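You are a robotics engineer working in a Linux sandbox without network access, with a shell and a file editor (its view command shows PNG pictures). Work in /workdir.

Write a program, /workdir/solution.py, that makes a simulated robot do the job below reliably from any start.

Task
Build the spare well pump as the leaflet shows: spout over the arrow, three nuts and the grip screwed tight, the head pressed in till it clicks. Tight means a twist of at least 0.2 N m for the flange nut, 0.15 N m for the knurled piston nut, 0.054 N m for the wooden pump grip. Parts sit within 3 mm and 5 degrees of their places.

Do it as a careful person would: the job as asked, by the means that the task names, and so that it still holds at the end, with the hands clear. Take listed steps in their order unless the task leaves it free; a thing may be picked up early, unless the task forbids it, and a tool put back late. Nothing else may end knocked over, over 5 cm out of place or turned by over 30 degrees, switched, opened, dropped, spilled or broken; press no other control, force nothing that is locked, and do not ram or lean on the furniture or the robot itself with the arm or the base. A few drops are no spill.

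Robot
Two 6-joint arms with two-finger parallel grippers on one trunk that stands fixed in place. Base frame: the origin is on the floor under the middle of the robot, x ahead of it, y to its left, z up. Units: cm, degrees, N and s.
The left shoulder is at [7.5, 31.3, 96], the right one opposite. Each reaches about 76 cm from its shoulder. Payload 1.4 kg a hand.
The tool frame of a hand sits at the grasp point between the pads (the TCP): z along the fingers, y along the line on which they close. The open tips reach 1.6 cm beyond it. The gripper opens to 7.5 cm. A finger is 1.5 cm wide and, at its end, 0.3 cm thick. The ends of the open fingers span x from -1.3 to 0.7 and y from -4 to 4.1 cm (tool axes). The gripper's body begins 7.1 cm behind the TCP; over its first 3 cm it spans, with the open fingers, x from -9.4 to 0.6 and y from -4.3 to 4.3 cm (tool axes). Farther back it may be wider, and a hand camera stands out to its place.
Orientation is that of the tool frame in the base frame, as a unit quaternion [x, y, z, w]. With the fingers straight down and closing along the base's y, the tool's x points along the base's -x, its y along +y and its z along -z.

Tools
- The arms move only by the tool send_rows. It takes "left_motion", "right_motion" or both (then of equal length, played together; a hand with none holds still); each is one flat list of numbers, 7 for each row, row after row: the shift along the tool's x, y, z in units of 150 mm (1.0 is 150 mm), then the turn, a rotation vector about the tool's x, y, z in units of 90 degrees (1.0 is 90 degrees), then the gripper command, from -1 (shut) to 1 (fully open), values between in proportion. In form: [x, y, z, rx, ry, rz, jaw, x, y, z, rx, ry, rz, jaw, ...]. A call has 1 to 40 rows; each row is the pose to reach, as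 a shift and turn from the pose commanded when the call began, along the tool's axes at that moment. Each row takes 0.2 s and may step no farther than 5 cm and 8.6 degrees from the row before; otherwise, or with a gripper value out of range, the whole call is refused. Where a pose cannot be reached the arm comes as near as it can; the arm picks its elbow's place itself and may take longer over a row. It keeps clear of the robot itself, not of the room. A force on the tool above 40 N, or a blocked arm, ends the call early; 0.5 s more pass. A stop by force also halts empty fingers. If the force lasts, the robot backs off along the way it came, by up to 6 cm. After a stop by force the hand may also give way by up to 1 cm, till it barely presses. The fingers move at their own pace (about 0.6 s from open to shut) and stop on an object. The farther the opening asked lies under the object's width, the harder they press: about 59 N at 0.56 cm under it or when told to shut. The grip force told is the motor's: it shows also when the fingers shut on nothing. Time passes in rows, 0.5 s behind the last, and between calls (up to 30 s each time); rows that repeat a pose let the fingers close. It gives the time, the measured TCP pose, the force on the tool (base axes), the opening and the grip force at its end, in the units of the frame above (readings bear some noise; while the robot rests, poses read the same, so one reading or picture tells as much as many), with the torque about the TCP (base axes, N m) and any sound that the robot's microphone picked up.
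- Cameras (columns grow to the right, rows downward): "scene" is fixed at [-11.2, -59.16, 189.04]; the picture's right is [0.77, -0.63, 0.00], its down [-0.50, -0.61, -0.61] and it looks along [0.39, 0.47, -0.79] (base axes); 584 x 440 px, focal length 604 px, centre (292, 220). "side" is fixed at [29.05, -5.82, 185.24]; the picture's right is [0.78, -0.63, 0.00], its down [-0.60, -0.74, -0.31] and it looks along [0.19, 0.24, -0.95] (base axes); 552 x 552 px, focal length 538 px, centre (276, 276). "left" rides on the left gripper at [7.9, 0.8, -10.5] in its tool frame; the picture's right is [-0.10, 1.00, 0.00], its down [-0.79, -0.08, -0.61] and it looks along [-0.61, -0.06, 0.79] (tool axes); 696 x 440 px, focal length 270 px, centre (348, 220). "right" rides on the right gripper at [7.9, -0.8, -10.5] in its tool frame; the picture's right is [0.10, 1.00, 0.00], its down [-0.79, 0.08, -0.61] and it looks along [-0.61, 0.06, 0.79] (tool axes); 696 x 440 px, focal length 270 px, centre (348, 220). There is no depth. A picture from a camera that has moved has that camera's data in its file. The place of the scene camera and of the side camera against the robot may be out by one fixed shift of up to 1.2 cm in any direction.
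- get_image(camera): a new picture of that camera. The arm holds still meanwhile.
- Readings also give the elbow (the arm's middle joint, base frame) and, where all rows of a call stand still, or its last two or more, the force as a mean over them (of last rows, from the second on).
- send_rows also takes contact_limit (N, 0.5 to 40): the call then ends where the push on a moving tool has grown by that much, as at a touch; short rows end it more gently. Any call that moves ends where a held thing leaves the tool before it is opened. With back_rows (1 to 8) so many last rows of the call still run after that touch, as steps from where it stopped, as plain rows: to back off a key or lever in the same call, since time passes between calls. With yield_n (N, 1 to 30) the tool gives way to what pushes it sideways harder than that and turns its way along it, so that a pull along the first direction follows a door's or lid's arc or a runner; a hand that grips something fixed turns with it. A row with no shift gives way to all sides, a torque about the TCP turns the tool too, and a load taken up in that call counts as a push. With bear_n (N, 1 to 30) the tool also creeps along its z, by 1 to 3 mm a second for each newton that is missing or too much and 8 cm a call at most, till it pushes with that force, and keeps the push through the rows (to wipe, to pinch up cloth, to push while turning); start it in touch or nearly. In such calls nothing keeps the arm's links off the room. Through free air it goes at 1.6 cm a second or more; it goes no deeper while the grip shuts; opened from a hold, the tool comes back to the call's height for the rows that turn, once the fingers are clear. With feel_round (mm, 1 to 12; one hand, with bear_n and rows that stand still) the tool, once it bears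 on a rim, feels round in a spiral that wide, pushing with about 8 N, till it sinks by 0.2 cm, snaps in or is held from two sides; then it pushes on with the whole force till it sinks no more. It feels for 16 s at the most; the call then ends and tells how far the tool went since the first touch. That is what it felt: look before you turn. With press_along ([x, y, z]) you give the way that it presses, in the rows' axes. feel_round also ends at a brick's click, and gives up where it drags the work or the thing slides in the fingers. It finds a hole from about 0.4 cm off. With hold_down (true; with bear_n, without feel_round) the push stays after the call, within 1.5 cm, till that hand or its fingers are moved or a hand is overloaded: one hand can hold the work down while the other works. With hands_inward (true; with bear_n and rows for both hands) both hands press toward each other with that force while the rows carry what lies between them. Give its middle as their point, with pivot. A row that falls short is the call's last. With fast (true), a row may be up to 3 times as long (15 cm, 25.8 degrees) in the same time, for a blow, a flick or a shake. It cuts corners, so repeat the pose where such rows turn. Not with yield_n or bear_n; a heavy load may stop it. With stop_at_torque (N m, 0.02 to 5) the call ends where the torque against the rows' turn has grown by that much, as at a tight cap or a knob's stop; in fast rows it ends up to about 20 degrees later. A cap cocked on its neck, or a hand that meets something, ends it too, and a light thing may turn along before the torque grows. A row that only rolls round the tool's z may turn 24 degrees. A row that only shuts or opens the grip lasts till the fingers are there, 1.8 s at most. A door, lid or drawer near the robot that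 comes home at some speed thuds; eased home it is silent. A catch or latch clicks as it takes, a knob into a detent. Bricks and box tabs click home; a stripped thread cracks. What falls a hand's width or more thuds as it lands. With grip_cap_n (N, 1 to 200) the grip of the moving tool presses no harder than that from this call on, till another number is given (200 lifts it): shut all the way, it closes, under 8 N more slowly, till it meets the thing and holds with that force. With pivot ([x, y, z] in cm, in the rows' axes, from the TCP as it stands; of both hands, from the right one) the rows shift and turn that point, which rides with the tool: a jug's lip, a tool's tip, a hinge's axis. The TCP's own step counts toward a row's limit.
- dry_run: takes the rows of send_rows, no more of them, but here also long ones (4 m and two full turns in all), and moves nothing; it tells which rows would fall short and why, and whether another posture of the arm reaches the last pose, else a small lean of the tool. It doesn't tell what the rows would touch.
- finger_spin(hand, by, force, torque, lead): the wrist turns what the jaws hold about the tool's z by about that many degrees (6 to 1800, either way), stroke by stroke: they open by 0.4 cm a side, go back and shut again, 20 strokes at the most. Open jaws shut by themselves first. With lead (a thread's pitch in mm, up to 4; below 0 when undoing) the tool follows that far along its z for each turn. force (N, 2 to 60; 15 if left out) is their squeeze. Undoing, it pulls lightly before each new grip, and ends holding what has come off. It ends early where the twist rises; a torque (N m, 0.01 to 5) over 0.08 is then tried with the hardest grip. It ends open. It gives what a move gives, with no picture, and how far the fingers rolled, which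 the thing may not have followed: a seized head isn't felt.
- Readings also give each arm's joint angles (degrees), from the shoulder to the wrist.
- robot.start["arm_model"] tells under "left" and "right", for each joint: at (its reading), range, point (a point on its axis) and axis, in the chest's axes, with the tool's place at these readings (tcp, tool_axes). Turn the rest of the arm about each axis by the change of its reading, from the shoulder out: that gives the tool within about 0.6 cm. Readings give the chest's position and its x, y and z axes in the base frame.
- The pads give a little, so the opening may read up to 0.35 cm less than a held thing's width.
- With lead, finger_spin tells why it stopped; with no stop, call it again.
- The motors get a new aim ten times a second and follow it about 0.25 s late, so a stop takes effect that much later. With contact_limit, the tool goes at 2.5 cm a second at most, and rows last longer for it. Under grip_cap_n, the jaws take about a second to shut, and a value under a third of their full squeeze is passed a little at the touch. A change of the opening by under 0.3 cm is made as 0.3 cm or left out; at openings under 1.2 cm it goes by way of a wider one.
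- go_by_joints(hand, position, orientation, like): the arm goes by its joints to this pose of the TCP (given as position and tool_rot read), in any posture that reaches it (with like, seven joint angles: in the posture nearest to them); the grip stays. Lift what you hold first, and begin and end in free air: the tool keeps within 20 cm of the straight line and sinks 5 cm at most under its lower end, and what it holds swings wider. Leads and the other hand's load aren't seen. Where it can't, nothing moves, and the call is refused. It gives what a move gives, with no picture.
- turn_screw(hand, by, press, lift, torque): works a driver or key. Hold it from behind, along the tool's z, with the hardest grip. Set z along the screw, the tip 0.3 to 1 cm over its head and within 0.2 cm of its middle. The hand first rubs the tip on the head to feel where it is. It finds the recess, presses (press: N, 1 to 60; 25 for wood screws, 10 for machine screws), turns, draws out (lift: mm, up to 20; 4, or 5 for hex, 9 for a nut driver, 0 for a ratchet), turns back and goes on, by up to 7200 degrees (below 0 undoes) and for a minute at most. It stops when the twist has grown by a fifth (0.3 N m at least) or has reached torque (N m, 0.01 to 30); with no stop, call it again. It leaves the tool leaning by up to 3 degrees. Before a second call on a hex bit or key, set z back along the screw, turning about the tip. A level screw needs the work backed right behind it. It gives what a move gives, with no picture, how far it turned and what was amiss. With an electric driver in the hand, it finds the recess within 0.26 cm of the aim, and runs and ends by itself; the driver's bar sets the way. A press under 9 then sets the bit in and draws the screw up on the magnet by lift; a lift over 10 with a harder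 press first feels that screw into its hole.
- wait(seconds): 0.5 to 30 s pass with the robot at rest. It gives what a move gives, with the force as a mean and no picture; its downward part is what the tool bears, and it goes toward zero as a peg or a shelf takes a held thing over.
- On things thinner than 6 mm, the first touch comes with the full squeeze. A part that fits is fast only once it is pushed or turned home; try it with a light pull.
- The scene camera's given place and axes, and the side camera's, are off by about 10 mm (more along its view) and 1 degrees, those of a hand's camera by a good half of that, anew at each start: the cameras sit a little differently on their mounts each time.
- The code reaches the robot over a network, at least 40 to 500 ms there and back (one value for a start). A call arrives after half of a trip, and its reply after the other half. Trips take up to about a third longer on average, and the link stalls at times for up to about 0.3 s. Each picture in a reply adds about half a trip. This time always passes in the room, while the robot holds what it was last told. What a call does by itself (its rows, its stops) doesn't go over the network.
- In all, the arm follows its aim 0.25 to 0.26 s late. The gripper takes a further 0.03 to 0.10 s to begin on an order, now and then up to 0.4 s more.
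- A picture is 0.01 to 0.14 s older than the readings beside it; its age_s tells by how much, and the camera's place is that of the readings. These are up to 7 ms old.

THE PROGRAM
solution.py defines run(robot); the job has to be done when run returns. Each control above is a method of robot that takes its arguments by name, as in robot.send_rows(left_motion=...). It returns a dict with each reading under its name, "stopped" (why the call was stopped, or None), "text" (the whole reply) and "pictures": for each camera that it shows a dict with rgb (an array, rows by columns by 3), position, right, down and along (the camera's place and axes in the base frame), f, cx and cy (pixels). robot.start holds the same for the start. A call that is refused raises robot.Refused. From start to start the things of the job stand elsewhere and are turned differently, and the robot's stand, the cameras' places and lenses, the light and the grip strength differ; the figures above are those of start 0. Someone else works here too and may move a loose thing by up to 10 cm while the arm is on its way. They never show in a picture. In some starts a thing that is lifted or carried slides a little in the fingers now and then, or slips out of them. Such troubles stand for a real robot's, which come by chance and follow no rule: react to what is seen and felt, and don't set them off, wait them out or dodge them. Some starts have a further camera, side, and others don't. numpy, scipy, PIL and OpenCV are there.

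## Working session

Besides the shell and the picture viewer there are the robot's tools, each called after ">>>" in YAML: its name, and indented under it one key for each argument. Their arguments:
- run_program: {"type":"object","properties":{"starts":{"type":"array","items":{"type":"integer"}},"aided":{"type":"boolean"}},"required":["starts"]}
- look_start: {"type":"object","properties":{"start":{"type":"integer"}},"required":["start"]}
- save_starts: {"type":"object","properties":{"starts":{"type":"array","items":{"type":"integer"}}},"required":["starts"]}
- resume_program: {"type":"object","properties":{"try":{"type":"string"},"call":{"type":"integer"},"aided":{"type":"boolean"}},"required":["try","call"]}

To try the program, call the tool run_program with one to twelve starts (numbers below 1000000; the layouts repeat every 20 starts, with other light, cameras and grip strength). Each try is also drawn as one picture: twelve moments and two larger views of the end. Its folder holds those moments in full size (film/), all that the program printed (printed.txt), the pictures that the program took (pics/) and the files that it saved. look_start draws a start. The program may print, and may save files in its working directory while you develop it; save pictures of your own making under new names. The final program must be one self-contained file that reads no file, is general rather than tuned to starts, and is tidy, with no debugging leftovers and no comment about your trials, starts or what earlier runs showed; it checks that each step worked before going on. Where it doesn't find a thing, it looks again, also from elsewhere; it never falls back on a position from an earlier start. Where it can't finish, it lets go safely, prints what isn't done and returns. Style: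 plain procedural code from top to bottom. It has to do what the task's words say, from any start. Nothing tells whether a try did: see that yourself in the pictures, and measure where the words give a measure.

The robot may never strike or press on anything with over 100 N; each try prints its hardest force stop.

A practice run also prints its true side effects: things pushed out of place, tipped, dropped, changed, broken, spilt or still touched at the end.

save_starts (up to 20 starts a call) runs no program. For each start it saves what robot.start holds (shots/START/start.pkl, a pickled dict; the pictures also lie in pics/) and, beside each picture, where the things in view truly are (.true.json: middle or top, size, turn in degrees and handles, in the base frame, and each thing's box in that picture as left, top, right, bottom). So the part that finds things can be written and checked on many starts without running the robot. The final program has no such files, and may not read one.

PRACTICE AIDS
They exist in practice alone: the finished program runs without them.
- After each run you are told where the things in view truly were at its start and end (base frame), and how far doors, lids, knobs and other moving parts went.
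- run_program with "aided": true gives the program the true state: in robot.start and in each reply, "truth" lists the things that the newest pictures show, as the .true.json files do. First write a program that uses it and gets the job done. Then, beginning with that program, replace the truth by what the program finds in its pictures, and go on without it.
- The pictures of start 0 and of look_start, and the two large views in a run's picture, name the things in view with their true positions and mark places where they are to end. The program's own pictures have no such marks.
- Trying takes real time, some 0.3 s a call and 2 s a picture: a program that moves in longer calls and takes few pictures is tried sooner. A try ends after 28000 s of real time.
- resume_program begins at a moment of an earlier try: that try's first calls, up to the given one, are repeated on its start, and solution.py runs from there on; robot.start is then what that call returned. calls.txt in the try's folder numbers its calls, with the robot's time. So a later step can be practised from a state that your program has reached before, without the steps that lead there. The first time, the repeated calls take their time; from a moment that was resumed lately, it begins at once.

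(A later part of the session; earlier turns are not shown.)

```bash
cd /workdir; cat src/i_handle.py
```

```text
# ---------------------------------------------------------------- taking and setting down

# For each grasp: the part, the point on it between the pads, its width there, how far out on the pads, the squeeze.
GRASPS = {key: SimpleNamespace(part=part, point=np.array(point, float), width=width, pads=np.array([0.15, 0, out]),
                               squeeze=squeeze, opening=min(width + 1.8, OPEN), least=width - (0.6 if squeeze else 2))
          for key, part, point, width, out, squeeze in (
              ('stud1', 'foot', (0, -STUD_Y, 5.2), 0.76, 0.6, 200), ('stud2', 'foot', (0, STUD_Y, 5.2), 0.76, 0.6, 200),
              ('gasket', 'gasket', (0, 0, 0.15), GASKET_WIDTH, 1.2, None), ('poppet', 'poppet', (0, 0, 2.8), 1.26, 1.15, 30),
              ('barrel', 'barrel', (0, 0, 10.6), 5.56, 0.0, 200), ('nut1', 'nut1', (0, 0, 1.1), 2.62, 1.0, 30),
              ('nut2', 'nut2', (0, 0, 1.1), 2.62, 1.0, 30), ('piston', 'piston', (0, 0, 15.0), 0.78, 0.3, 200),
              ('neck', 'piston', (0, 0, 13.05), 0.78, 1.2, 200), ('shank', 'piston', (0, 0, 10.0), 0.78, 0.95, 7),
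              ('disc', 'piston', (0, 0, 0.15), 4.06, 1.1, 200), ('seal', 'seal', (0, 0, 1.25), 4.24, 1.15, 15),
              ('knurl', 'knurl', (0, 0, 2.05), 2.44, 0.9, 40), ('head', 'head', (0, 0, 1.3), 5.76, 0.9, 200),
              ('grip', 'grip', (0, 0, 2.77), 2.16, 0.2, 200))}


def hold_on(key, heading, pitch):
    """The tool's pose in a part's own frame when it has that grasp."""
    return aim(GRASPS[key].point, heading, pitch) @ shift(*-GRASPS[key].pads)


def heading_of(T):
    return wrap(bearing(T[:3, 1]) - 90)


def upright(hold, point, heading):
    """The tool's pose when a part, held as given, stands upright on a point."""
    return shift(*point) @ turn(Z, heading - heading_of(hold)) @ hold


def holds_for(key, T, pitches):
    """Ways to hold a part that is at the pose T: from all round if it stands, else with level jaws along it."""
    if T[2, 2] > 0.5:
        headings = (90, -90) if key in ('gasket', 'grip') else range(0, 360, 10)
        return [hold_on(key, heading, pitch) for pitch in pitches for heading in headings]
    return [inverse(T) @ aim(apply(T, GRASPS[key].point), bearing(T[:3, 2]) + back, pitch) @ shift(*-GRASPS[key].pads)
            for pitch in (0, 10, -10, 20, -20, 30, 40, 50) for back in (0, 180)]


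def room_to_take(hand, key, poses):
    """How free a hand is at each of these poses, on its way in and on its way up."""
    name, poses = GRASPS[key].part, np.array(poses)
    bodies = obstacles([name] + carried(name))
    return np.min([clearance(hand, P, GRASPS[key].opening, bodies) + extra
                   for P, extra in ((poses, 0.3), (poses @ shift(z=-4), -0.3), (shift(z=3) @ poses, 0))], 0)


def choose_hold(key, T, pitches, rate=None):
    """The hand and the hold that suit best at the pose T, and by rate(hand, holds) for what comes after, or None."""
    holds, best = np.array(holds_for(key, T, pitches)), (0, None)
    for hand in HANDS:
        free = room_to_take(hand, key, T @ holds)
        good = np.nonzero(free > 0.45)[0]
        if len(good):
            later = rate(hand, holds[good]) if rate else np.ones(len(good))
            scores = (np.minimum(free[good], 1.5) + joints(hand, T @ holds[good])[1].clip(max=30) / 40
                      + 2 * np.minimum(later, 1.5) - 0.3 * good / len(holds) - 9 * (later < 0.3))
            best = max(best, (scores.max(), (hand, holds[good[scores.argmax()]])), key=lambda entry: entry[0])
    return best[1]


def shows(name, view):
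    return name in view.report and view.report[name].size > 20 and not poor(view.report[name])


def expect(name, *views):
    if not any(shows(name, view) for view in views):
        world.misses[name] = MISSES
        raise Trouble(f'the {name} is not where it should be')


def reach(hand, key, hold):
    """Brings the open fingers round a part, looking on the way."""
    grasp = GRASPS[key]
    make_room(hand)
    travel(hand, where(grasp.part) @ hold @ shift(z=-4), grasp.opening)
    if world.frames[grasp.part].parent is None:
        loosen(grasp.part, (0.15, 0.15, 0, 0, 0, 1), shift(*apply(where(grasp.part), grasp.point)))
    expect(grasp.part, look(hand))
    go(hand, where(grasp.part) @ hold @ shift(z=-1.5))
    view = look(hand)
    settle(hand, where(grasp.part) @ hold, [grasp.pads], 0.13, 1.0)
    return view


def shut_on(hand, grasp, squeeze):
    set_jaws(hand, 0.0, 3, grip_cap_n=squeeze)
    if abs(world.gap[hand] + 0.15 - grasp.width) > 0.45:
        raise Trouble(f'the {grasp.part} is not between the fingers')


def take_hold(hand, key):
    """Shuts the jaws on a part, which then rides with the hand, centred between the pads."""
    grasp = GRASPS[key]
    if key == 'gasket':
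        set_jaws(hand, grasp.width - 0.8, 3)
    else:
        shut_on(hand, grasp, grasp.squeeze)
    loosen(grasp.part, (0.06, 0.4, 0.06, 3, 1, 3), where(hand) @ shift(*grasp.pads))
    attach(grasp.part, hand)
    world.grasp[hand] = grasp
    for _ in range(2):
        across = where(hand)[:3, 1]
        points = apply(where(grasp.part), grasp.point + np.outer((-0.6, 0.6), Z))
        learn([across @ point_rows(grasp.part, point, hand) for point in points],
              (where(hand)[:3, 3] - points) @ across, (0.05, 0.05))


def release(hand, parent=None):
    """Notes that a hand holds nothing any more."""
    grasp = world.grasp.pop(hand)
    if world.frames[grasp.part].parent == hand:
        attach(grasp.part, parent)
    loosen(grasp.part, (0.1, 0.1, 0.1, 1, 1, 1))
    return grasp


def let_go(hand, parent=None):
    set_jaws(hand, release(hand, parent).opening, 2, grip_cap_n=200)
    withdraw(hand)


def withdraw(hand):
    world.trim[hand] = np.eye(4)
    go(hand, where(hand) @ shift(z=-4))


def slacken(hand, amount=1.0):
    """Allows that the held part has slid or swung between the pads."""
    grasp = world.grasp[hand]
    loosen(grasp.part, np.array((0.15, 0.02, 0.15, 0.4, 2.5, 0.4)) * amount, where(hand) @ shift(*grasp.pads))


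def pick(hand, key, hold):
    reach(hand, key, hold)
    take_hold(hand, key)
    go(hand, shift(z=3.5) @ where(hand))
    slacken(hand)
    expect(GRASPS[key].part, look(hand))


def take_from(hand, key, heading, pitch):
    """Takes hold of an upright part with the fingers toward heading; the other hand lets go of it."""
    name = GRASPS[key].part
    giver = world.frames[name].parent
    reach(hand, key, hold_on(key, heading - bearing(where(name)[:3, 0]), pitch))
    take_hold(hand, key)
    if giver in HANDS:
        let_go(giver)
        slacken(hand)
        look_both(hand)


def supposing(poses, test):
    """The outcome of a test if some parts were at other poses."""
    frames = world.frames
    world.frames = {**frames, **{name: SimpleNamespace(parent=None, T=T) for name, T in poses.items()}}
    outcome = test()
    world.frames = frames
    return outcome


def lanes():
    """Points along which the hands have to pass before the piston goes in."""
    ends = [(shoulder(hand), world.site) for hand in HANDS]
    for name in ('gasket', 'barrel'):
        if not on_seat(name):
            ends += [(shoulder('left'), where(name)[:3, 3]), (world.site, where(name)[:3, 3])]
    return np.vstack([np.linspace(a, b, 30) for a, b in ends])


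def racks():
    """The places where the gasket and the grip were kept."""
    return [(SHAPES[name], T) for name, T in world.racks.items()]


def spare_spots(name):
    """Free spots on the board, the handiest first."""
    spots = apply(where('board'), grid(np.arange(-12.5, 13, 2.5), np.arange(-38, 39, 2.5), 0))
    free = distance(spots + Z, obstacles([name] + carried(name)) + racks() + world.track, 12)
    far = np.min([norm((spots - shoulder(hand))[:, :2]) for hand in HANDS], 0)
    scores = free.clip(max=8) - 0.15 * np.abs(far - 42) - 0.08 * norm(spots - where(name)[:3, 3])
    if name == 'piston':
        scores += 0.7 * norm((spots[:, None] - lanes())[..., :2]).min(1).clip(max=17)
    order = np.argsort(-scores)
    return spots[order[(free > MARKS[name][2] + 2)[order]]]


def spare_poses(hand, name, hold):
    """Up to sixty poses at which a hand can leave a part; the gasket and the grip go back where they were."""
    if name in world.racks:
        sets = [[world.racks[name] @ turn(Z, angle) for angle in (90, -90)]]
    else:
        ways = [np.eye(4)] + [shift(z=1.2) @ turn(Y, angle) for angle in (90, -90) if name == 'knurl']
        sets = ([shift(*spot) @ turn(Z, angle) @ way for angle in range(0, 360, 15)]
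                for spot in spare_spots(name) for way in ways)
    choices = []
    for poses in map(np.array, sets):
        free = room_to_take(hand, name, poses @ hold)
        if free.max() > 0.4:
            choices.append(poses[(np.minimum(free, 0.8) + joints(hand, poses @ hold)[1] / 100).argmax()])
        if len(choices) == 60:
            break
    return choices


def set_down(hand, test=lambda: True):
    """Sets the held part down on a free spot, if need be on its rim, and if possible so that a test passes."""
    name = world.grasp[hand].part

    def hold():
        return (shift(z=MARKS[name][2] * np.sin(np.radians(lean))) @ turn(Y, lean)
                @ upright(inverse(world.frames[name].T), (0, 0, 0), 0))

    for lean in (0, 12, 24):
        choices = spare_poses(hand, name, hold())
        if choices:
            break
    else:
        raise Trouble(f'there is no place to set the {name} down')
    T = next((T for T in choices if supposing({name: T}, test)), choices[0])
    make_room(hand)
    travel(hand, shift(z=2) @ T @ hold())
    slacken(hand)
    look(hand)
    settle(hand, shift(z=0.5) @ T @ hold(), [world.grasp[hand].pads], 0.2, 1.0)
    go(hand, shift(z=-0.15) @ T @ hold(), step=0.3)
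    yaw = bearing((inverse(T) @ where(name))[:3, 0])
    let_go(hand)
    lay(name, T @ turn(Z, yaw))
    expect(name, look(hand))


def make_way(plan, keep=()):
    """Moves aside the loose parts that are in the way of a plan, and gives that plan, or None."""
    if plan():
        return plan()
    away = {name: shift(z=-99) for name in SMALL_PARTS if world.frames[name].parent is None and name not in keep}
    if supposing(away, plan):
        for name in sorted(away, key=lambda name: name == 'piston'):
            others = {other: away[other] for other in away if other != name}
            if supposing(others, plan):
                away = others
        for name in list(away):
            del away[name]
            move_aside(name, partial(supposing, away, plan), keep)
    return plan()


def move_aside(name, test, keep=()):
    if name == 'piston' and where(name)[2, 2] < 0.5:
        return stand_piston(test, keep)
    taker = make_way(lambda: choose_hold(name, where(name), SEATS[name].pitches + (25, 15)), (name, *keep))
    if not taker:
        raise Trouble(f'the {name} is out of reach')
    pick(taker[0], name, taker[1])
    set_down(taker[0], test)


def stand_piston(test, keep):
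    """Raises the lying piston by its rod, which turns between the lightly shut pads, and stands it on the board."""
    T = where('piston')
    rim, point = apply(T, unit(T[2, :3] * (-1, -1, 0)) * 2.03), apply(T, GRASPS['shank'].point)
    arc = [turn(unit(np.cross(T[:3, 2], Z)), share * between(T[:3, 2], Z), rim) for share in np.linspace(0, 1, 16)]
    shifts = [shift(*apply(A, point) - point) for A in arc]
    shifts.append(shift(z=4) @ shifts[-1])

    def rate(hand, holds):
        return np.min([clearance(hand, S @ T @ holds, 1.0, obstacles(['piston']) + [(DISC, A @ T)])
                       for S, A in zip(shifts[1::3], arc[1::3] + arc[-1:])], 0)

    taker = make_way(lambda: choose_hold('shank', T, (), rate), ('piston', *keep))
    if not taker:
        raise Trouble('the piston is out of reach')
    hand, hold = taker
    reach(hand, 'shank', hold)
    for _ in range(5):
        take_hold(hand, 'shank')
        if world.reply[hand + '_grip_force'] < 13:
            break
        set_jaws(hand, release(hand).opening, 2)
    else:
        raise Trouble('the fingers press too hard on the rod')
    start = where(hand)
    send({hand: [(command(hand, S @ start), 0.0) for S in shifts + shifts[-1:] * 3]})
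    trailing = turn(unit(np.cross(Z, T[:3, 2])), 2 * world.reply[hand + '_grip_force'])
    hanging = shift(*apply(where(hand), GRASPS['shank'].pads)) @ trailing @ shift(*-GRASPS['shank'].point)
    set_frame('piston', hand, inverse(where(hand)) @ hanging, (0.05, 0.05, 0.3, 0.5, 0.5, 0.1))
    slacken(hand, 2)
    expect('piston', look(hand))
    set_down(hand, test)


# ---------------------------------------------------------------- fitting parts together

# For each part: what it goes on and where it enters that, how far down it sinks by itself and how far in the end,
# how closely it has to be lined up, and the pitches and the headings, for the left hand, that suit for it.
SEATS = {name: SimpleNamespace(base=base, point=point, rest=rest, home=home, tolerance=tolerance, pitches=pitches,
                               headings=headings)
         for name, base, point, rest, home, tolerance, pitches, headings in (
             ('gasket', 'foot', (0, 0, STUD_TOP), 2.9, 2.9, 0.07, (35, 25, 45), (-90,)),
             ('poppet', 'foot', (0, 0, FLANGE_TOP), 1.54, 1.54, 0.08, (40, 30, 50), (-50, -70, -30)),
             ('barrel', 'foot', (0, 0, STUD_TOP), 2.6, 2.6, 0.07, (45, 55, 35, 65), (-50,)),
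             ('nut1', 'foot', (0, -STUD_Y, STUD_TOP), 0.97, 1.8, 0.06, (50, 45, 40), (-55, -35, -15, 5)),
             ('nut2', 'foot', (0, STUD_Y, STUD_TOP), 0.97, 1.8, 0.06, (50, 45, 40), (-55, -35, -15, 5)),
             ('piston', 'barrel', (0, 0, BARREL_HEIGHT), 10.2, 10.2, 0.08, (70, 60, 80), (-45, -30, -60)),
             ('seal', 'piston', (0, 0, ROD_TOP), 15.05, 15.05, 0.07, (45, 35, 55), (-45, -30, -60)),
             ('knurl', 'piston', (0, 0, ROD_TOP), 14.1, 14.9, 0.06, (50, 40, 55), (-45, -30, -60)),
             ('head', 'piston', (0, 0, ROD_TOP), 6.4, 6.85, 0.06, (45, 35, 55), (-40, -30, -55)),
             ('grip', 'piston', (0, 0, ROD_TOP), 1.03, 1.42, 0.06, (45, 40, 50, 35), (-45, -55, -35)))}

# A part is aimed a little short of its seat, since on the rim it slides away from the robot.
LEAD = -0.03


def entry(name):
    return apply(where(SEATS[name].base), SEATS[name].point)


def depth_of(name):
    return (entry(name) - where(name)[:3, 3]) @ where(SEATS[name].base)[:3, 2]


def off_centre(name):
    return (where(name)[:3, 3] - entry(name)) @ where(SEATS[name].base)[:3, :2]


def on_seat(name, margin=0.0):
    """Tells whether a part has entered its seat, or is within a margin of that."""
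    return (name in SEATS and SEATS[name].base in world.frames and name in world.frames
            and norm(off_centre(name)) < 0.6 + margin and 0.2 - margin < depth_of(name) < SEATS[name].home + 0.6)


def centre(name):
    """Takes in that a part has entered its seat, which leaves it little play."""
    rows = where(SEATS[name].base)[:3, :2].T @ point_rows(name, where(name)[:3, 3], SEATS[name].base)
    learn(rows, -off_centre(name), np.full(2, 0.15 if name == 'piston' else 0.06))


def piston_may_lean():
    """Allows that the piston has moved in the barrel, as far as the parts that guide it let it."""
    loosen('piston', (0.1, 0.1, 0, 0.3, 0.3, 0))
    for name in ('piston', 'head', 'grip'):
        if on_seat(name) and depth_of(name) > 0.6:
            centre(name)


def seat(name, depth, doubt):
    """Enters a part as sitting at some depth on its seat."""
    base = SEATS[name].base
    yaw = bearing((inverse(where(base)) @ where(name))[:3, 0])
    set_frame(name, base, shift(*SEATS[name].point) @ shift(z=-depth) @ turn(Z, yaw), doubt)


def over_seat(name, hold, heading, height):
    """The tool's pose when a part, held as given, is at some height over its entry, the fingers toward heading."""
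    T = upright(hold, entry(name) + (LEAD, 0, height), heading)
    if name in ('gasket', 'barrel'):
        period = 360 if name == 'barrel' else 180
        skew = bearing(where('foot')[:3, 0]) - bearing((T @ inverse(hold))[:3, 0])
        T = turn(Z, (skew + period / 2) % period - period / 2, entry(name)) @ T
    return T


def held_at(name, heading, height):
    return over_seat(name, inverse(world.frames[name].T), heading, height)


def holes(name):
    """The points of a held part that have to meet their counterparts, in the tool's axes."""
    ys = (STUD_Y, -STUD_Y) if name in ('gasket', 'barrel') else (0,)
    return apply(world.frames[name].T, [(0, y, 0) for y in ys])


def room_at_seat(name, hand, holds, heading):
    """For each hold on a part, how free the hand is over the seat and where it lets go."""
    bodies = obstacles([name] + carried(name) + ['piston'] * (SEATS[name].base == 'piston'))
    lowest = {'seal': 6.5, 'knurl': 6.0}.get(name, SEATS[name].rest)
    return np.min([clearance(hand, [over_seat(name, hold, heading, height) for hold in holds], GRASPS[name].opening, bodies)
                   + extra for height, extra in ((2, 0), (-lowest, 0.8))], 0)


def plan_fetch(name):
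    """The hand, the hold and the heading at the seat for a part, or None."""
    def rates(hand, holds):
        return np.array([room_at_seat(name, hand, holds, heading * SIDE[hand]).clip(max=1.5) - 0.05 * i
                         for i, heading in enumerate(SEATS[name].headings)])

    taker = choose_hold(name, where(name), SEATS[name].pitches, lambda hand, holds: rates(hand, holds).max(0))
    return taker and (*taker, SEATS[name].headings[rates(taker[0], taker[1:]).argmax()] * SIDE[taker[0]])


def fetch(name):
    """Takes a part and brings it over its seat, with the other hand's camera on it; gives hand and heading."""
    for _ in range(3):
        plan = not (name == 'piston' and where(name)[2, 2] < 0.5) and make_way(partial(plan_fetch, name), (name,))
        if plan:
            break
        move_aside(name, partial(plan_fetch, name))
    else:
        raise Trouble(f'no hand can bring the {name} to its place')
    hand, hold, heading = plan
    pick(hand, name, hold)
    if room_at_seat(name, hand, [inverse(world.frames[name].T)], heading)[0] < 0:
        raise Trouble(f'the {name} has swung too far in the fingers')
    travel(hand, held_at(name, heading, 2))
    watch(OTHER[hand], entry(name), where(hand))
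    expect(name, *look_at_seat(hand, name))
    return hand, heading


def look_at_seat(hand, name, slack=1.0):
    slacken(hand, slack)
    if SEATS[name].base == 'piston':
        piston_may_lean()
    return look_both(hand)


def line_up(hand, name, heading):
    """Brings a held part right over its seat, with both cameras."""
    for _ in range(5):
        settle(hand, held_at(name, heading, 0.35), holes(name), 0.8 * SEATS[name].tolerance)
        look_at_seat(hand, name, 0)
        misses = apply(held_at(name, heading, 0.35), holes(name)) - apply(where(hand), holes(name))
        if norm(misses * (1, 1, 0.3)).max() < SEATS[name].tolerance:
            break


def sinks(hand, name, heading, depth):
    """Lowers a held part to some depth in its seat, rubs it round if it stays on the rim, and tells whether it went."""
    def is_in():
        look_at_seat(hand, name)
        return (apply(where(hand), holes(name))[:, 2] < entry(name)[2] - depth + 0.4).all()

    go(hand, held_at(name, heading, -depth), step=0.15)
    if is_in():
        return True
    if name == 'gasket':
        return False
    T, ways = held_at(name, heading, 0.4 - depth), [apply(turn(Z, 45 * i), X) for i in range(16)] + [0 * X]
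    push(hand, [(shift(*0.12 * way) @ T, entry(name), 1.5 * way - 4 * Z) for way in ways])
    go(hand, held_at(name, heading, -depth - 0.2), step=0.3)
    return is_in()


def enter(hand, name, heading):
    """Lines a held part up over its seat and lets it in by the first few millimetres."""
    for _ in range(5):
        line_up(hand, name, heading)
        if all(sinks(hand, name, heading, depth) for depth in ((0.7, 2.1) if carried(name) else (0.7,))):
            return centre(name)
        go(hand, held_at(name, heading, 0.8), step=0.3)
        look_at_seat(hand, name)
    raise Trouble(f'the {name} does not go in')


def bring_in(name):
    """Ends with a part in a hand and entered into its seat; gives hand and heading."""
    def rate(hand, holds):
        return np.array([1.5 - abs(heading_of(where(name) @ hold) + 50 * SIDE[hand]) / 60 for hold in holds])

    if on_seat(name):
        taker = choose_hold(name, where(name), SEATS[name].pitches, rate)
        if not taker:
            raise Trouble(f'the {name} is out of reach')
        hand, hold = taker
        reach(hand, name, hold)
        take_hold(hand, name)
        watch(OTHER[hand], entry(name), where(hand))
        return hand, heading_of(where(hand))
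    hand, heading = fetch(name)
    enter(hand, name, heading)
    return hand, heading
```

```bash
cd /workdir; cat src/l_steps.py src/m_run.py; cat dev/hook.py; cat mk.sh lg.sh
```

```text
# ---------------------------------------------------------------- the steps of the leaflet

def sits_right(name):
    return on_seat(name) and depth_of(name) > SEATS[name].home - 0.25 and between(where(name)[:3, 2], Z) < 5


def lay_in(name):
    """Lowers the gasket, the poppet or the barrel onto the foot."""
    if sits_right(name):
        park_both()
        watch('left', entry(name), where('right'))
        expect(name, look('left'))
    else:
        hand, heading = bring_in(name)
        go(hand, held_at(name, heading, 0.5 * (name == 'gasket') - SEATS[name].home), step=0.4)
        let_go(hand, 'foot')
        if name == 'gasket':
            seat(name, SEATS[name].home, (0.1, 0.1, 0.1, 0.5, 0.5, 1))
        else:
            loosen(name, (0.1, 0.1, 0.3, 1, 1, 1))
        expect(name, *look_both(hand))
    if not sits_right(name):
        raise Trouble(f'the {name} does not sit right')
    world.covered |= {'gasket': {'gasket'}, 'barrel': {'poppet'}}.get(name, set())


def put_on_nut(name):
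    if where('nut1')[1, 3] < where('nut2')[1, 3] and not on_seat('nut1') and not on_seat('nut2'):
        left, right = where('nut2'), where('nut1')
        lay('nut1', left)
        lay('nut2', right)
    if not on_seat(name):
        hand, _ = bring_in(name)
        let_go(hand, 'foot')
        find_on_seat(name, [picture(hand) for hand in HANDS])


def tighten_nuts():
    jobs = {hand: find_strokes(hand, name, (60, 65, 55, 50, 45)) for hand, name in zip(HANDS, ('nut1', 'nut2'))}
    for group in [jobs] if not world.failures['tighten the flange nuts'] else [{hand: jobs[hand]} for hand in HANDS]:
        run_down(group)
        for hand, job in group.items():
            tighten(hand, job, 0.28)


def lower_piston(hand, heading):
    go(hand, held_at('piston', heading, 0.2 - SEATS['piston'].home), step=0.6)
    slacken(hand)
    look_both(hand)
    if depth_of('piston') < SEATS['piston'].home - 1:
        raise Trouble('the piston does not go down the barrel')
    let_go(hand, 'barrel')
    seat('piston', SEATS['piston'].home, (0.15, 0.15, 0.03, 0.5, 0.5, 0.1))
    world.covered |= set(carried('piston'))
    expect('piston', *look_both(hand))


def insert_piston():
    lower_piston(*bring_in('piston'))


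def thread_on(name):
    """Lets the seal or the knurled nut down the rod as far as the barrel's mouth, and lets it slide on from there."""
    if not on_seat(name) or depth_of(name) < 8:
        hand, heading = bring_in(name)
        go(hand, upright(inverse(world.frames[name].T), entry('piston') + 0.3 * Z, heading), step=0.4)
        look_at_seat(hand, name)
        if not on_seat(name):
            raise Trouble(f'the {name} is not on the rod')
        if depth_of(name) > 5:
            go(hand, upright(inverse(world.frames[name].T), entry('piston') - 0.3 * Z, heading), step=0.2)
        else:
            go(hand, where(hand), step=0.4)
        let_go(hand, 'piston')
        piston_may_lean()
        if depth_of(name) < 6 and all(shows(name, view) for view in look_both(hand)):
            raise Trouble(f'the {name} does not slide down the rod')
    seat(name, SEATS[name].rest, (0.05, 0.05, 0.1, 1, 1, 0.1))
    world.covered.add(name)
    world.misses[name] = 0
    look_both('left')


def raise_piston(hand, height):
    heading = heading_of(where(hand))
    go(hand, held_at('piston', heading, height), step=0.8)
    settle(hand, shift(z=height + depth_of('piston')) @ where(hand), [world.grasp[hand].pads], 0.25, 1.0)
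    slacken(hand)
    if height < 0:
        centre('piston')


def tighten_knurl():
    """Runs the nut down while a hand holds the rod, and tightens it while a hand holds the piston's disc."""
    take_from('right', 'piston', 70, 85)
    raise_piston('right', -0.9)
    watch('left', apply(where('piston'), (0, 0, 3)), where('right'))
    look_both('right')
    world.covered -= {'seal', 'knurl'}
    view = picture('left')
    find_on_seat('knurl', [view])
    expect('seal', view)
    run_down({'left': find_strokes('left', 'knurl', (90, 80))})
    withdraw('left')
    raise_piston('right', 2.6)
    look_both('right')
    take_from('left', 'disc', -65, 90)
    job = find_strokes('right', 'knurl', (80, 90, 70))
    begin_strokes('right', job)
    tighten('right', job, 0.2)
    return_piston()


def return_piston():
    """Lets the piston that a hand holds back down the barrel."""
    hand = world.frames['piston'].parent
    if world.grasp[hand] is GRASPS['disc']:
        hand = OTHER[hand]
        take_from(hand, 'piston', -60 * SIDE[hand], 85)
    heading = heading_of(where(hand))
    watch(OTHER[hand], entry('piston'), where(hand))
    if not on_seat('piston'):
        enter(hand, 'piston', heading)
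    lower_piston(hand, heading)


def press_head():
    hand, heading = bring_in('head')

    def over_mouth(height):
        return upright(inverse(world.frames['head'].T), entry('piston') + height * Z, heading)

    if depth_of('head') < 5.5:
        go(hand, over_mouth(0.5), step=0.4)
        watch(OTHER[hand], entry('piston'), where(hand))
        for _ in range(2):
            look_at_seat(hand, 'head')
            settle(hand, over_mouth(0.3), holes('head'), 0.06)
        world.clicked = False
        go(hand, over_mouth(-0.5), step=0.15)
    for force in (12, 19, 25, 29, 33):
        if not world.clicked:
            push(hand, [(over_mouth(-0.5), entry('piston'), -force * Z)])
    push(hand, [(over_mouth(-0.5), entry('piston'), 0 * Z)])
    let_go(hand, 'barrel')
    loosen('head', (0.1, 0.1, 0.3, 1, 1, 0))
    expect('head', *look_both(hand))
    if not world.clicked or depth_of('head') < SEATS['head'].home - 0.25 or between(where('head')[:3, 2], Z) > 4:
        raise Trouble('the head has not clicked home')


def twist_grip(hand, holder):
    """Bears down on the grip and turns it against the held rod; gives the twist that this takes."""
    T, point, felt = where(hand), where('grip')[:3, 3], []
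    for force in (0, 14):
        if force:
            shut_on(holder, GRASPS['neck'], 200)
        for angle in (0, -12, -24):
            push(hand, [(turn(Z, angle, point) @ T, point, -force * Z)])
        felt.append(twist_on(hand, 'grip'))
        set_jaws(holder, GRASPS['neck'].width + 1.4, 2)
        push(hand, [(turn(Z, angle, point) @ T, point, 0 * Z) for angle in (-24, 0)])
    return felt[1] - felt[0]


def square_grip(hand, job):
    """Turns the piston by its neck until the grip is in line with the studs."""
    middle, span = (job.first + job.last) / 2, job.last - job.first
    for _ in range(3):
        skew = np.clip((bearing(where('foot')[:3, 0]) - bearing(where('grip')[:3, 0]) + 90) % 180 - 90, -span, span)
        if abs(skew) < 3:
            break
        go(hand, stroke_pose(job, middle), job.gap)
        send({hand: sweep(hand, job, middle, middle - skew / 2, job.gap, 8)})
        set_jaws(hand, 0.0, 3)
        send({hand: sweep(hand, job, middle - skew / 2, middle + skew / 2, 0.0, 16)})
        set_jaws(hand, job.gap, 2)
        world.frames['grip'].T = world.frames['grip'].T @ turn(Z, skew)
        loosen('grip', (0.1, 0.1, 0, 0, 0, 5))
        withdraw(hand)
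        look(hand)


def screw_on_grip():
    """Holds the grip on the rod while the other hand turns the rod into it."""
    hand, heading = bring_in('grip')
    other = OTHER[hand]
    go(hand, held_at('grip', heading, -0.3 - max(depth_of('grip'), SEATS['grip'].rest)), step=0.15)
    look_at_seat(hand, 'grip')
    job = find_strokes(other, 'neck', (92, 85))
    job.first, job.last = job.last, job.first
    for degrees in (1900, 750, 750, 750):
        begin_strokes(other, job)
        for _ in range(degrees // (3 * (job.last - job.first))):
            three_strokes({other: job})
        go(other, stroke_pose(job, (job.first + job.last) / 2))
        twist = twist_grip(hand, other)
        withdraw(other)
        go(hand, held_at('grip', heading, -SEATS['grip'].home - 0.3), step=0.2)
        look_at_seat(hand, 'grip')
        if twist > 0.1 and depth_of('grip') > SEATS['grip'].home - 0.15:
            break
    else:
        raise Trouble('the grip does not get tight')
    let_go(hand, 'barrel')
    expect('grip', *look_both(hand))
    park(hand)
    square_grip(other, job)


STEPS = [SimpleNamespace(label=label, part=part, action=action) for label, part, action in (
    ('bring the foot within reach', 'foot', place_foot),
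    ('lay the gasket on', 'gasket', partial(lay_in, 'gasket')),
    ('put the poppet in', 'poppet', partial(lay_in, 'poppet')),
    ('set the barrel on', 'barrel', partial(lay_in, 'barrel')),
    ('put the first flange nut on', 'nut1', partial(put_on_nut, 'nut1')),
    ('put the second flange nut on', 'nut2', partial(put_on_nut, 'nut2')),
    ('tighten the flange nuts', 'barrel', tighten_nuts),
    ('put the piston in', 'piston', insert_piston),
    ('put the seal on', 'seal', partial(thread_on, 'seal')),
    ('put the knurled nut on', 'knurl', partial(thread_on, 'knurl')),
    ('tighten the knurled nut', 'knurl', tighten_knurl),
    ('press the head in', 'head', press_head),
    ('screw the grip on', 'grip', screw_on_grip))]


# ---------------------------------------------------------------- the survey

# Two sets of places to look from, for the left hand: point, heading, pitch and opening.
LOOKOUTS = ((((30, 10, 106), 0, 18, 0.0), ((34, 15, 100), 35, 10, OPEN), ((38, 28, 100), 0, 15, 0.0),
             ((36, 22, 101), -65, 18, OPEN)),
            (((36, 44, 99), -25, 20, OPEN), ((44, 30, 98), -35, 25, 0.0), ((30, 20, 98), -10, 0, OPEN),
             ((38, 8, 102), -15, 25, 0.0)))


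def arrow_shows(T, views):
    """How much lighter than the plate the place of the white arrow is, if the foot is at the pose T."""
    arrow, plate = (apply(T, level([(3.8, -y), (3.8, y), (4.3, -y / 2), (4.3, y / 2)], 1.45)) for y in (0.4, 4))
    score = 0
    for view in views:
        seen = in_picture(view, arrow) & ~hidden(view.T[:3, 3], arrow, view.hands + [(SHAPES['foot'], T)])
        light, dark = (view.tone[sample(view.tone, project(view, points)[0])].min(1) for points in (arrow, plate))
        score += (light[seen] - np.median(dark) - 0.12).sum()
    return score


def face_foot(views, earlier):
    """Turns the foot's model, which fits either way round, as it was earlier or else as its arrow shows."""
    ways = where('foot'), where('foot') @ turn(Z, 180)
    lay('foot', max(ways, key=lambda T: arrow_shows(T, views) if earlier is None else T[:3, 0] @ earlier[:3, 0]))


def look_round():
    views = []
    park_both()
    for hand, s in SIDE.items():
        for (x, y, z), heading, pitch, gap in LOOKOUTS[world.surveys % 2]:
            T = aim((x, y * s, z), heading * s, pitch)
            if find_way(hand, T, OPEN):
                travel(hand, T, gap)
                views.append(picture(hand))
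        park(hand)
    world.surveys += 1
    return views


def is_lost(name, reports):
    if name not in world.frames:
        return True
    verdicts = [report[name] for report in reports if name in report]
    missed = sum(v.size for v in verdicts if poor(v)) > sum(v.size for v in verdicts if not poor(v))
    return (any if world.frames[name].parent is None else all)((missed, world.misses[name] >= MISSES))


def survey(views):
    """Finds the board and every part that isn't where it was last seen."""
    if 'board' not in world.frames:
        if not any(find_board(view) for view in views):
            raise Trouble('the board is not to be seen')
        for hand in HANDS:
            find_lens(hand, [view for view in views if view.hand == hand])
    things_may_slide(2)
    reports, earlier = digest_again(views), where('foot') if 'foot' in world.frames else None
    for view in views:
        paint(view)
    for group in (LARGE_PARTS, LARGE_PARTS, SMALL_PARTS):
        lost = [name for name in group if is_lost(name, reports)]
        lost = [name for name in lost if 'foot' not in lost or name not in carried('foot')]
        found = search(lost, views)
        if 'foot' in found:
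            digest_again(views)
            face_foot(views, earlier)
        elif 'foot' in lost:
            raise Trouble('the foot is not to be seen')
        for name in group:
            world.misses[name] = MISSES if name in lost and name not in found and not on_seat(name, 1.5) else 0
            if name in found:
                world.covered.discard(name)
                world.done = [step for step in world.done if step.part != name or name == 'foot' and on_seat('barrel')]
            elif on_seat(name, 1.5) and (world.frames[name].parent is None or name in lost):
                seat(name, SEATS[name].rest, (0.1, 0.1, 0.2, 1, 1, 5))
        reports = digest_again(views) if lost else reports
    for name in ('gasket', 'grip'):
        if name in world.frames:
            world.racks.setdefault(name, where(name))


# ---------------------------------------------------------------- the job

def free_hands():
    """Opens empty hands, and leaves what the others hold on its seat or on the board."""
    for hand in HANDS:
        if hand not in world.grasp and where(hand)[2, 3] < 97 and world.jaw[hand] < OPEN:
            set_jaws(hand, max(world.gap[hand] + 1.4, world.jaw[hand]), 2, grip_cap_n=200)
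            withdraw(hand)
    for hand, grasp in list(world.grasp.items()):
        if grasp.part == 'piston' and (carried('piston') or on_seat('piston')):
            return_piston()
        elif on_seat(grasp.part):
            let_go(hand, SEATS[grasp.part].base)
        else:
            set_down(hand)


def begin(robot):
    world.robot, world.reply = robot, robot.start
    start_filter(robot.start)
    world.sent, world.jaw = dict(world.read), dict.fromkeys(HANDS, OPEN)
    world.trim = {hand: np.eye(4) for hand in HANDS}
    world.grasp, world.misses, world.failures, world.done = {}, Counter(), Counter(), []
    world.racks, world.track = {}, []
    world.surveys, world.clicked = 0, False


def work():
    """Goes through the steps; after a trouble it frees the hands, looks round and takes the step up again."""
    unsure = not world.surveys
    while len(world.done) < len(STEPS):
        step = next(step for step in STEPS if step not in world.done)
        needed = PARTS if step is STEPS[0] else ('foot', step.part)
        try:
            if unsure or any(world.misses[name] >= MISSES for name in needed):
                free_hands()
                survey(look_round())
                unsure = False
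                for name in needed:
                    if world.misses[name] >= MISSES:
                        raise Trouble(f'the {name} is not to be seen')
            else:
                step.action()
                world.done.append(step)
        except (Trouble, world.robot.Refused) as trouble:
            print(f'While trying to {step.label}: {trouble}.')
            world.failures[step.label] += 1
            unsure = True
            if world.failures[step.label] > 5:
                return


def run(robot):
    begin(robot)
    work()
    for closing in (free_hands, park_both):
        try:
            closing()
        except (Trouble, robot.Refused) as trouble:
            print(f'While clearing the hands: {trouble}.')
    left = [step.label for step in STEPS if step not in world.done]
    print('Not done: ' + '; '.join(left) + '.' if left else 'The pump is built.')


# ================= dev hooks
import pickle, os, time, json
np.set_printoptions(precision=2, suppress=True, linewidth=200)
DEV = SimpleNamespace(calls=0, log=None, truth=None, n=0, save=True, t0=time.time(), cap=2900, fails=99)
TN={'pump foot':'foot','rubber gasket':'gasket','brass poppet':'poppet','pump barrel':'barrel','pump piston':'piston','leather seal':'seal','flange nut':'nut','knurled piston nut':'knurl','pump head':'head','wooden pump grip':'grip','pump board':'board'}
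def L(*a):
    if DEV.log is None: DEV.log = open('log.txt', 'w')
    print(*a, file=DEV.log, flush=True)
def P(*a):
    print(*a); L(*a)
def extra(r):
    return [l for l in r['text'].split('\n') if l.strip() and not l.startswith(('t:', 'left_', 'right_', 'chest', 'left joints allow', 'right joints allow', 'stops so far', 'stopped in'))]
def hp(T):
    return f'({T[0,3]:.2f} {T[1,3]:.2f} {T[2,3]:.2f} h{heading_of(T):.1f} p{between(T[:3,2],-Z):.1f} r{np.degrees(np.arcsin(T[2,1])):.1f})'
class Rob:
    def __init__(s, r): s.r = r; s.start = r.start; s.Refused = r.Refused
    def __getattr__(s, n):
        f = getattr(s.r, n)
        def g(**k):
            DEV.calls += 1
            if time.time() - DEV.t0 > DEV.cap: P('dev: real-time cap'); raise Stop()
            r = f(**k); DEV.last = r
            if 'truth' in r and r['truth']: DEV.truth = r['truth']
            if n == 'get_image': DEV.pic = r['pictures'][k['camera']]
            return r
        return g
_send = send
def send(legs, **o):
    d = _send(legs, **o); r = world.reply
    for h, rows in legs.items():
        e = world.read[h] @ inverse(rows[-1][0])
        L(f"#{DEV.calls} t{r['t']:.0f} {h[0]} n{len(rows)} {hp(where(h))} lag{world.read[h][:3,3]-rows[-1][0][:3,3]} {step_of(e)[3:].round(1)} F{r[h+'_force']} T{r[h+'_wrist_torque']} g{r[h+'_finger_gap']}/{r[h+'_grip_force']}", o or '', r['stopped'] or '', extra(r) or '')
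    return d
def draw(view, k=2):
    im = cv2.resize((view.rgb[:,:,::-1]**0.8*255).astype(np.uint8), None, fx=k, fy=k, interpolation=cv2.INTER_CUBIC)
    bodies = scene_bodies({})
    for (body,T),(idx,o) in zip(bodies, visible_edges(view,bodies,bodies)):
        if body is CARRIAGE or not len(idx): continue
        for u in trace(view,body,T,idx).pixels: cv2.circle(im,tuple(((u+0.5)*k-0.5).round().astype(int)),1,(0,255,0),-1)
    return im[::-1,::-1].copy()
def rep(r): return ' '.join(f'{n[:4]}:{v.size:.0f}/{v.met*100:.0f}'+(f'/t{v.tint*100:.0f}!' if poor(v) else '') for n,v in r.items() if v.size>60 or n in HANDS)
def pp(T): return f'({T[0,3]:.2f} {T[1,3]:.2f} {T[2,3]:.2f} tilt{between(T[:3,2],Z):.1f}@{bearing(T[:3,2]):.0f} yaw{bearing(T[:3,0]):.1f})'
_look = look
def look(hand):
    before = where(hand); bh = {n: where(n) for h in HANDS for n in carried(h)[:1] if n in SEATS}
    v = _look(hand)
    L(f'#{DEV.calls} look {hand[0]} dT{step_of(inverse(before)@where(hand))}', rep(v.report), '|', *[f'{n} d{where(n)[:3,3]-T[:3,3]} off{where(n)[:3,3]-entry(n)} tilt{between(where(n)[:3,2],Z):.1f}' for n,T in bh.items()])
    if DEV.save: cv2.imwrite(f'o{DEV.calls:04d}.jpg', draw(v))
    return v
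def truth(*names):
    for t in DEV.truth or ():
        if TN.get(t['name']) in names or not names: P('   truth', {k: v for k, v in t.items() if k not in ('box', 'size')})
def checkpoint(tag):
    d = dict(vars(world)); d.pop('robot'); d['calls'] = DEV.calls
    pickle.dump(d, open(f'ck_{tag}.pkl', 'wb')); P(f"== {tag} call {DEV.calls} t {world.reply['t']:.0f} real {time.time()-DEV.t0:.0f}")
def restore(robot, path):
    d = pickle.load(open('/workdir/runs/' + path, 'rb')); DEV.calls = d.pop('calls'); vars(world).update(d); world.robot = Rob(robot); note(robot.start); world.grasp = getattr(world, 'grasp', {})
def snap(cam):
    world.robot.get_image(camera=cam)
_picture = picture
def picture(hand):
    d = dict(vars(world)); d.pop('robot'); d['reply'] = {k: v for k, v in d['reply'].items() if k != 'pictures'}
    d.pop('views', None); d.pop('done', None)
    state = pickle.dumps(d)
    v = _picture(hand)
    if DEV.save:
        pic = dict(DEV.pic); pic['rgb'] = cv2.imencode('.png', np.asarray(pic['rgb']), [cv2.IMWRITE_PNG_COMPRESSION, 1])[1]
        pickle.dump((hand, state, pic), open(f's{DEV.calls:04d}.pkl', 'wb'))
    return v
def rel(n, b='foot'): P(n, 'on', b, pp(inverse(where(b)) @ where(n)))

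def _logged(name, fmt):
    f = globals()[name]
    def g(*a, **k):
        L(f'>> {name}', fmt(*a)); return f(*a, **k)
    globals()[name] = g
_logged('reach', lambda h, k, hold: f'{h} {k} {hp(where(GRASPS[k].part) @ hold)}')
_logged('drag', lambda k, w, h, hold: f'{k} {w} {h} foot {pp(where("foot"))} guess {pp(dragged(where("foot"), k, w)[-1])}')
_logged('find_foot', lambda h, g, s: f'guess {pp(g)}')
_logged('begin_strokes', lambda h, j: f'{h} {j.key} {j.first} {j.last} p{between(j.hold[:3,2],-Z):.0f}')
_logged('set_down', lambda h, *a: f'{h} {world.grasp[h].part}')
_logged('park', lambda h, *a: h)
_logged('watch', lambda h, *a: h)
_logged('enter', lambda h, n, *a: f'{h} {n}')
_logged('sinks', lambda h, n, hd, d: f'{h} {n} {d}')
_hs = hard_stroke
def hard_stroke(h, j, e):
    v = _hs(h, j, e); L(f'>> felt {h} {j.key} {v:.2f}'); return v
_tg = twist_grip
def twist_grip(h, o):
    v = _tg(h, o); L(f'>> felt {h} grip {v:.2f}'); return v
_nd = nudged
def nudged(v, n, s):
    r = _nd(v, n, s)
    if r: L('>> nudged', r)
    return r
_logged('free_hands', lambda: '')
_logged('search', lambda n, v: n)
_logged('expect', lambda n, *v: n + ' ' + ' '.join(f'{x.report[n].size:.0f}/{x.report[n].met:.2f}/{x.report[n].tint:.2f}' for x in v if n in x.report))
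_logged('lay', lambda n, T: f'{n} {pp(T)}')
_logged('seat', lambda n, d, *a: f'{n} {d:.2f}')
_survey = survey
def survey(views):
    _survey(views)
    for n in PARTS:
        if n in world.frames: L('   ', n, pp(where(n)), world.frames[n].parent, world.misses[n] or '')
    checkpoint(f'survey{world.surveys}')
def _step(i, step):
    f = step.action
    def g():
        L(f'>>>> {step.label}')
        try: f()
        except Exception as e:
            import traceback; L('!!!!', repr(e), [x.name for x in traceback.extract_tb(e.__traceback__) if x.name != 'g'])
            if isinstance(e, Trouble) and world.failures[step.label] + 1 >= DEV.fails: P('dev: stop after', repr(e)); raise Stop()
            raise
        if step.part in SEATS: L('   ', step.part, f'depth {depth_of(step.part):.2f}', pp(inverse(where('foot')) @ where(step.part)))
        checkpoint(f's{i}', i)
        if i == DEV.stop: raise Stop()
    step.action = g
class Stop(Exception): pass
DEV.stop = 99
for _i, _s in enumerate(STEPS): _step(_i, _s)
def checkpoint(tag, i=None):
    d = dict(vars(world)); d.pop('robot'); d['calls'] = DEV.calls
    d['reply'] = {k: v for k, v in d['reply'].items() if k != 'pictures'}
    d['done'] = [STEPS.index(s) for s in world.done] + ([i] if i is not None else [])
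    d['grasp'] = {h: [k for k in GRASPS if GRASPS[k] is g][0] for h, g in world.grasp.items()}
    pickle.dump(d, open(f'ck_{tag}.pkl', 'wb')); L(f"== {tag} call {DEV.calls} t {world.reply['t']:.0f} real {time.time()-DEV.t0:.0f}")
def restore(robot, path):
    d = pickle.load(open('/workdir/runs/' + path, 'rb')); DEV.calls = d.pop('calls'); vars(world).update(d); world.robot = Rob(robot); note(robot.start)
    world.racks = getattr(world, 'racks', None) or {n: T for n, (b, T) in zip(('gasket', 'grip'), world.fixtures)}; world.track = getattr(world, 'track', [])
    world.done = [STEPS[i] for i in world.done]; world.grasp = {h: GRASPS[k] for h, k in world.grasp.items()}
_run = run
def full(robot, stop=99, resume=None):
    global begin
    DEV.stop = stop
    if resume:
        begin = lambda r: restore(robot, resume)
    try: _run(Rob(robot))
    except Stop: pass
    print(f"t {world.reply['t']:.0f} calls {DEV.calls} real {time.time()-DEV.t0:.0f}")
#!/bin/bash
cd /workdir; cat src/[a-z]*.py dev/hook.py dev/$1.py > solution.py; python -m py_compile solution.py
#!/bin/bash
# lg.sh pattern run
grep -E "${1:-.}" /workdir/runs/$2/log.txt | sed -e 's/ F\[.*\] g/ g/' -e 's/  */ /g' -e 's/dT\[[^]]*\]//' | cut -c1-${W:-260}
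```

```bash
cd /workdir; ls runs | tail -20; W=220 ./lg.sh "^(>>>>|!!!!|==|    [a-z]+[0-9]? depth)" 052_start0; echo; W=220 ./lg.sh "^(>>>>|!!!!|==|    [a-z]+[0-9]? depth)" 052_start19;  echo; W=220 ./lg.sh "^(>>>>|!!!!|==|    [a-z]+[0-9]? depth)" 052_start2;  echo; W=220 ./lg.sh "^(>>>>|!!!!|==|    [a-z]+[0-9]? depth)" 052_start6
```

```text
047_start13
047_start2
047_start6
048_start1
048_start13
048_start15
048_start9
049_start1
049_start13
049_start15
049_start9
050_start1
051_start1
051_start13
051_start15
051_start9
052_start0
052_start19
052_start2
052_start6
== survey1 call 20 t 36 real 50
>>>> bring the foot within reach
!!!! Trouble('the piston is not where it should be') ['place_foot', 'move_aside', 'pick', 'reach', 'expect']
== survey2 call 44 t 85 real 99
>>>> bring the foot within reach
!!!! Trouble('the piston is not where it should be') ['place_foot', 'move_aside', 'set_down', 'expect']
== survey3 call 90 t 169 real 191
>>>> bring the foot within reach
== s0 call 219 t 364 real 378
>>>> lay the gasket on
 gasket depth 2.89 (0.03 0.07 3.51 tilt0.2@-133 yaw179.7)
== s1 call 258 t 420 real 442
>>>> put the poppet in
 poppet depth 1.58 (-0.07 -0.00 1.92 tilt0.8@-44 yaw131.9)
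== s2 call 300 t 477 real 504
>>>> set the barrel on
!!!! Trouble('the barrel is not where it should be') ['lay_in', 'expect']
== survey4 call 397 t 615 real 748
>>>> set the barrel on
!!!! Trouble('the barrel is not where it should be') ['lay_in', 'expect']
== survey5 call 418 t 662 real 794
>>>> set the barrel on
!!!! Trouble('the barrel is not where it should be') ['lay_in', 'expect']

== survey1 call 20 t 36 real 51
>>>> bring the foot within reach
== s0 call 108 t 178 real 216
>>>> lay the gasket on
 gasket depth 2.89 (-0.01 -0.13 3.51 tilt0.4@-149 yaw-179.8)
== s1 call 149 t 233 real 291
>>>> put the poppet in
 poppet depth 1.62 (-0.00 0.00 1.88 tilt1.0@-43 yaw-178.2)
== s2 call 177 t 271 real 325
>>>> set the barrel on
!!!! Trouble('the barrel does not go in') ['lay_in', 'bring_in', 'enter']
== survey2 call 528 t 719 real 1035
>>>> set the barrel on
!!!! Trouble('the barrel is not where it should be') ['lay_in', 'expect']
== survey3 call 870 t 1121 real 2585
== survey4 call 888 t 1160 real 2641
== survey5 call 906 t 1204 real 2703
== survey6 call 924 t 1242 real 2757

== survey1 call 20 t 29 real 45
>>>> bring the foot within reach
!!!! Trouble('the piston is not where it should be') ['place_foot', 'move_aside', 'set_down', 'expect']
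== survey2 call 58 t 82 real 108
>>>> bring the foot within reach
!!!! Trouble('the poppet is not where it should be') ['place_foot', 'move_aside', 'pick', 'reach', 'expect']
== survey3 call 82 t 120 real 149
>>>> bring the foot within reach
!!!! Trouble('the piston is not where it should be') ['place_foot', 'move_aside', 'set_down', 'expect']

== survey1 call 20 t 36 real 52
>>>> bring the foot within reach
!!!! Trouble('the piston is not where it should be') ['place_foot', 'move_aside', 'pick', 'reach', 'expect']
== survey2 call 133 t 225 real 266
>>>> bring the foot within reach
== s0 call 207 t 353 real 387
>>>> lay the gasket on
!!!! Trouble('the right hand finds no free way') ['lay_in', 'bring_in', 'fetch', 'watch', 'travel']
== survey3 call 253 t 437 real 465
>>>> lay the gasket on
!!!! Trouble('the right hand finds no free way') ['lay_in', 'bring_in', 'fetch', 'watch', 'travel']
== survey4 call 296 t 515 real 540
>>>> lay the gasket on
!!!! Trouble('the right hand finds no free way') ['lay_in', 'bring_in', 'fetch', 'watch', 'travel']
```

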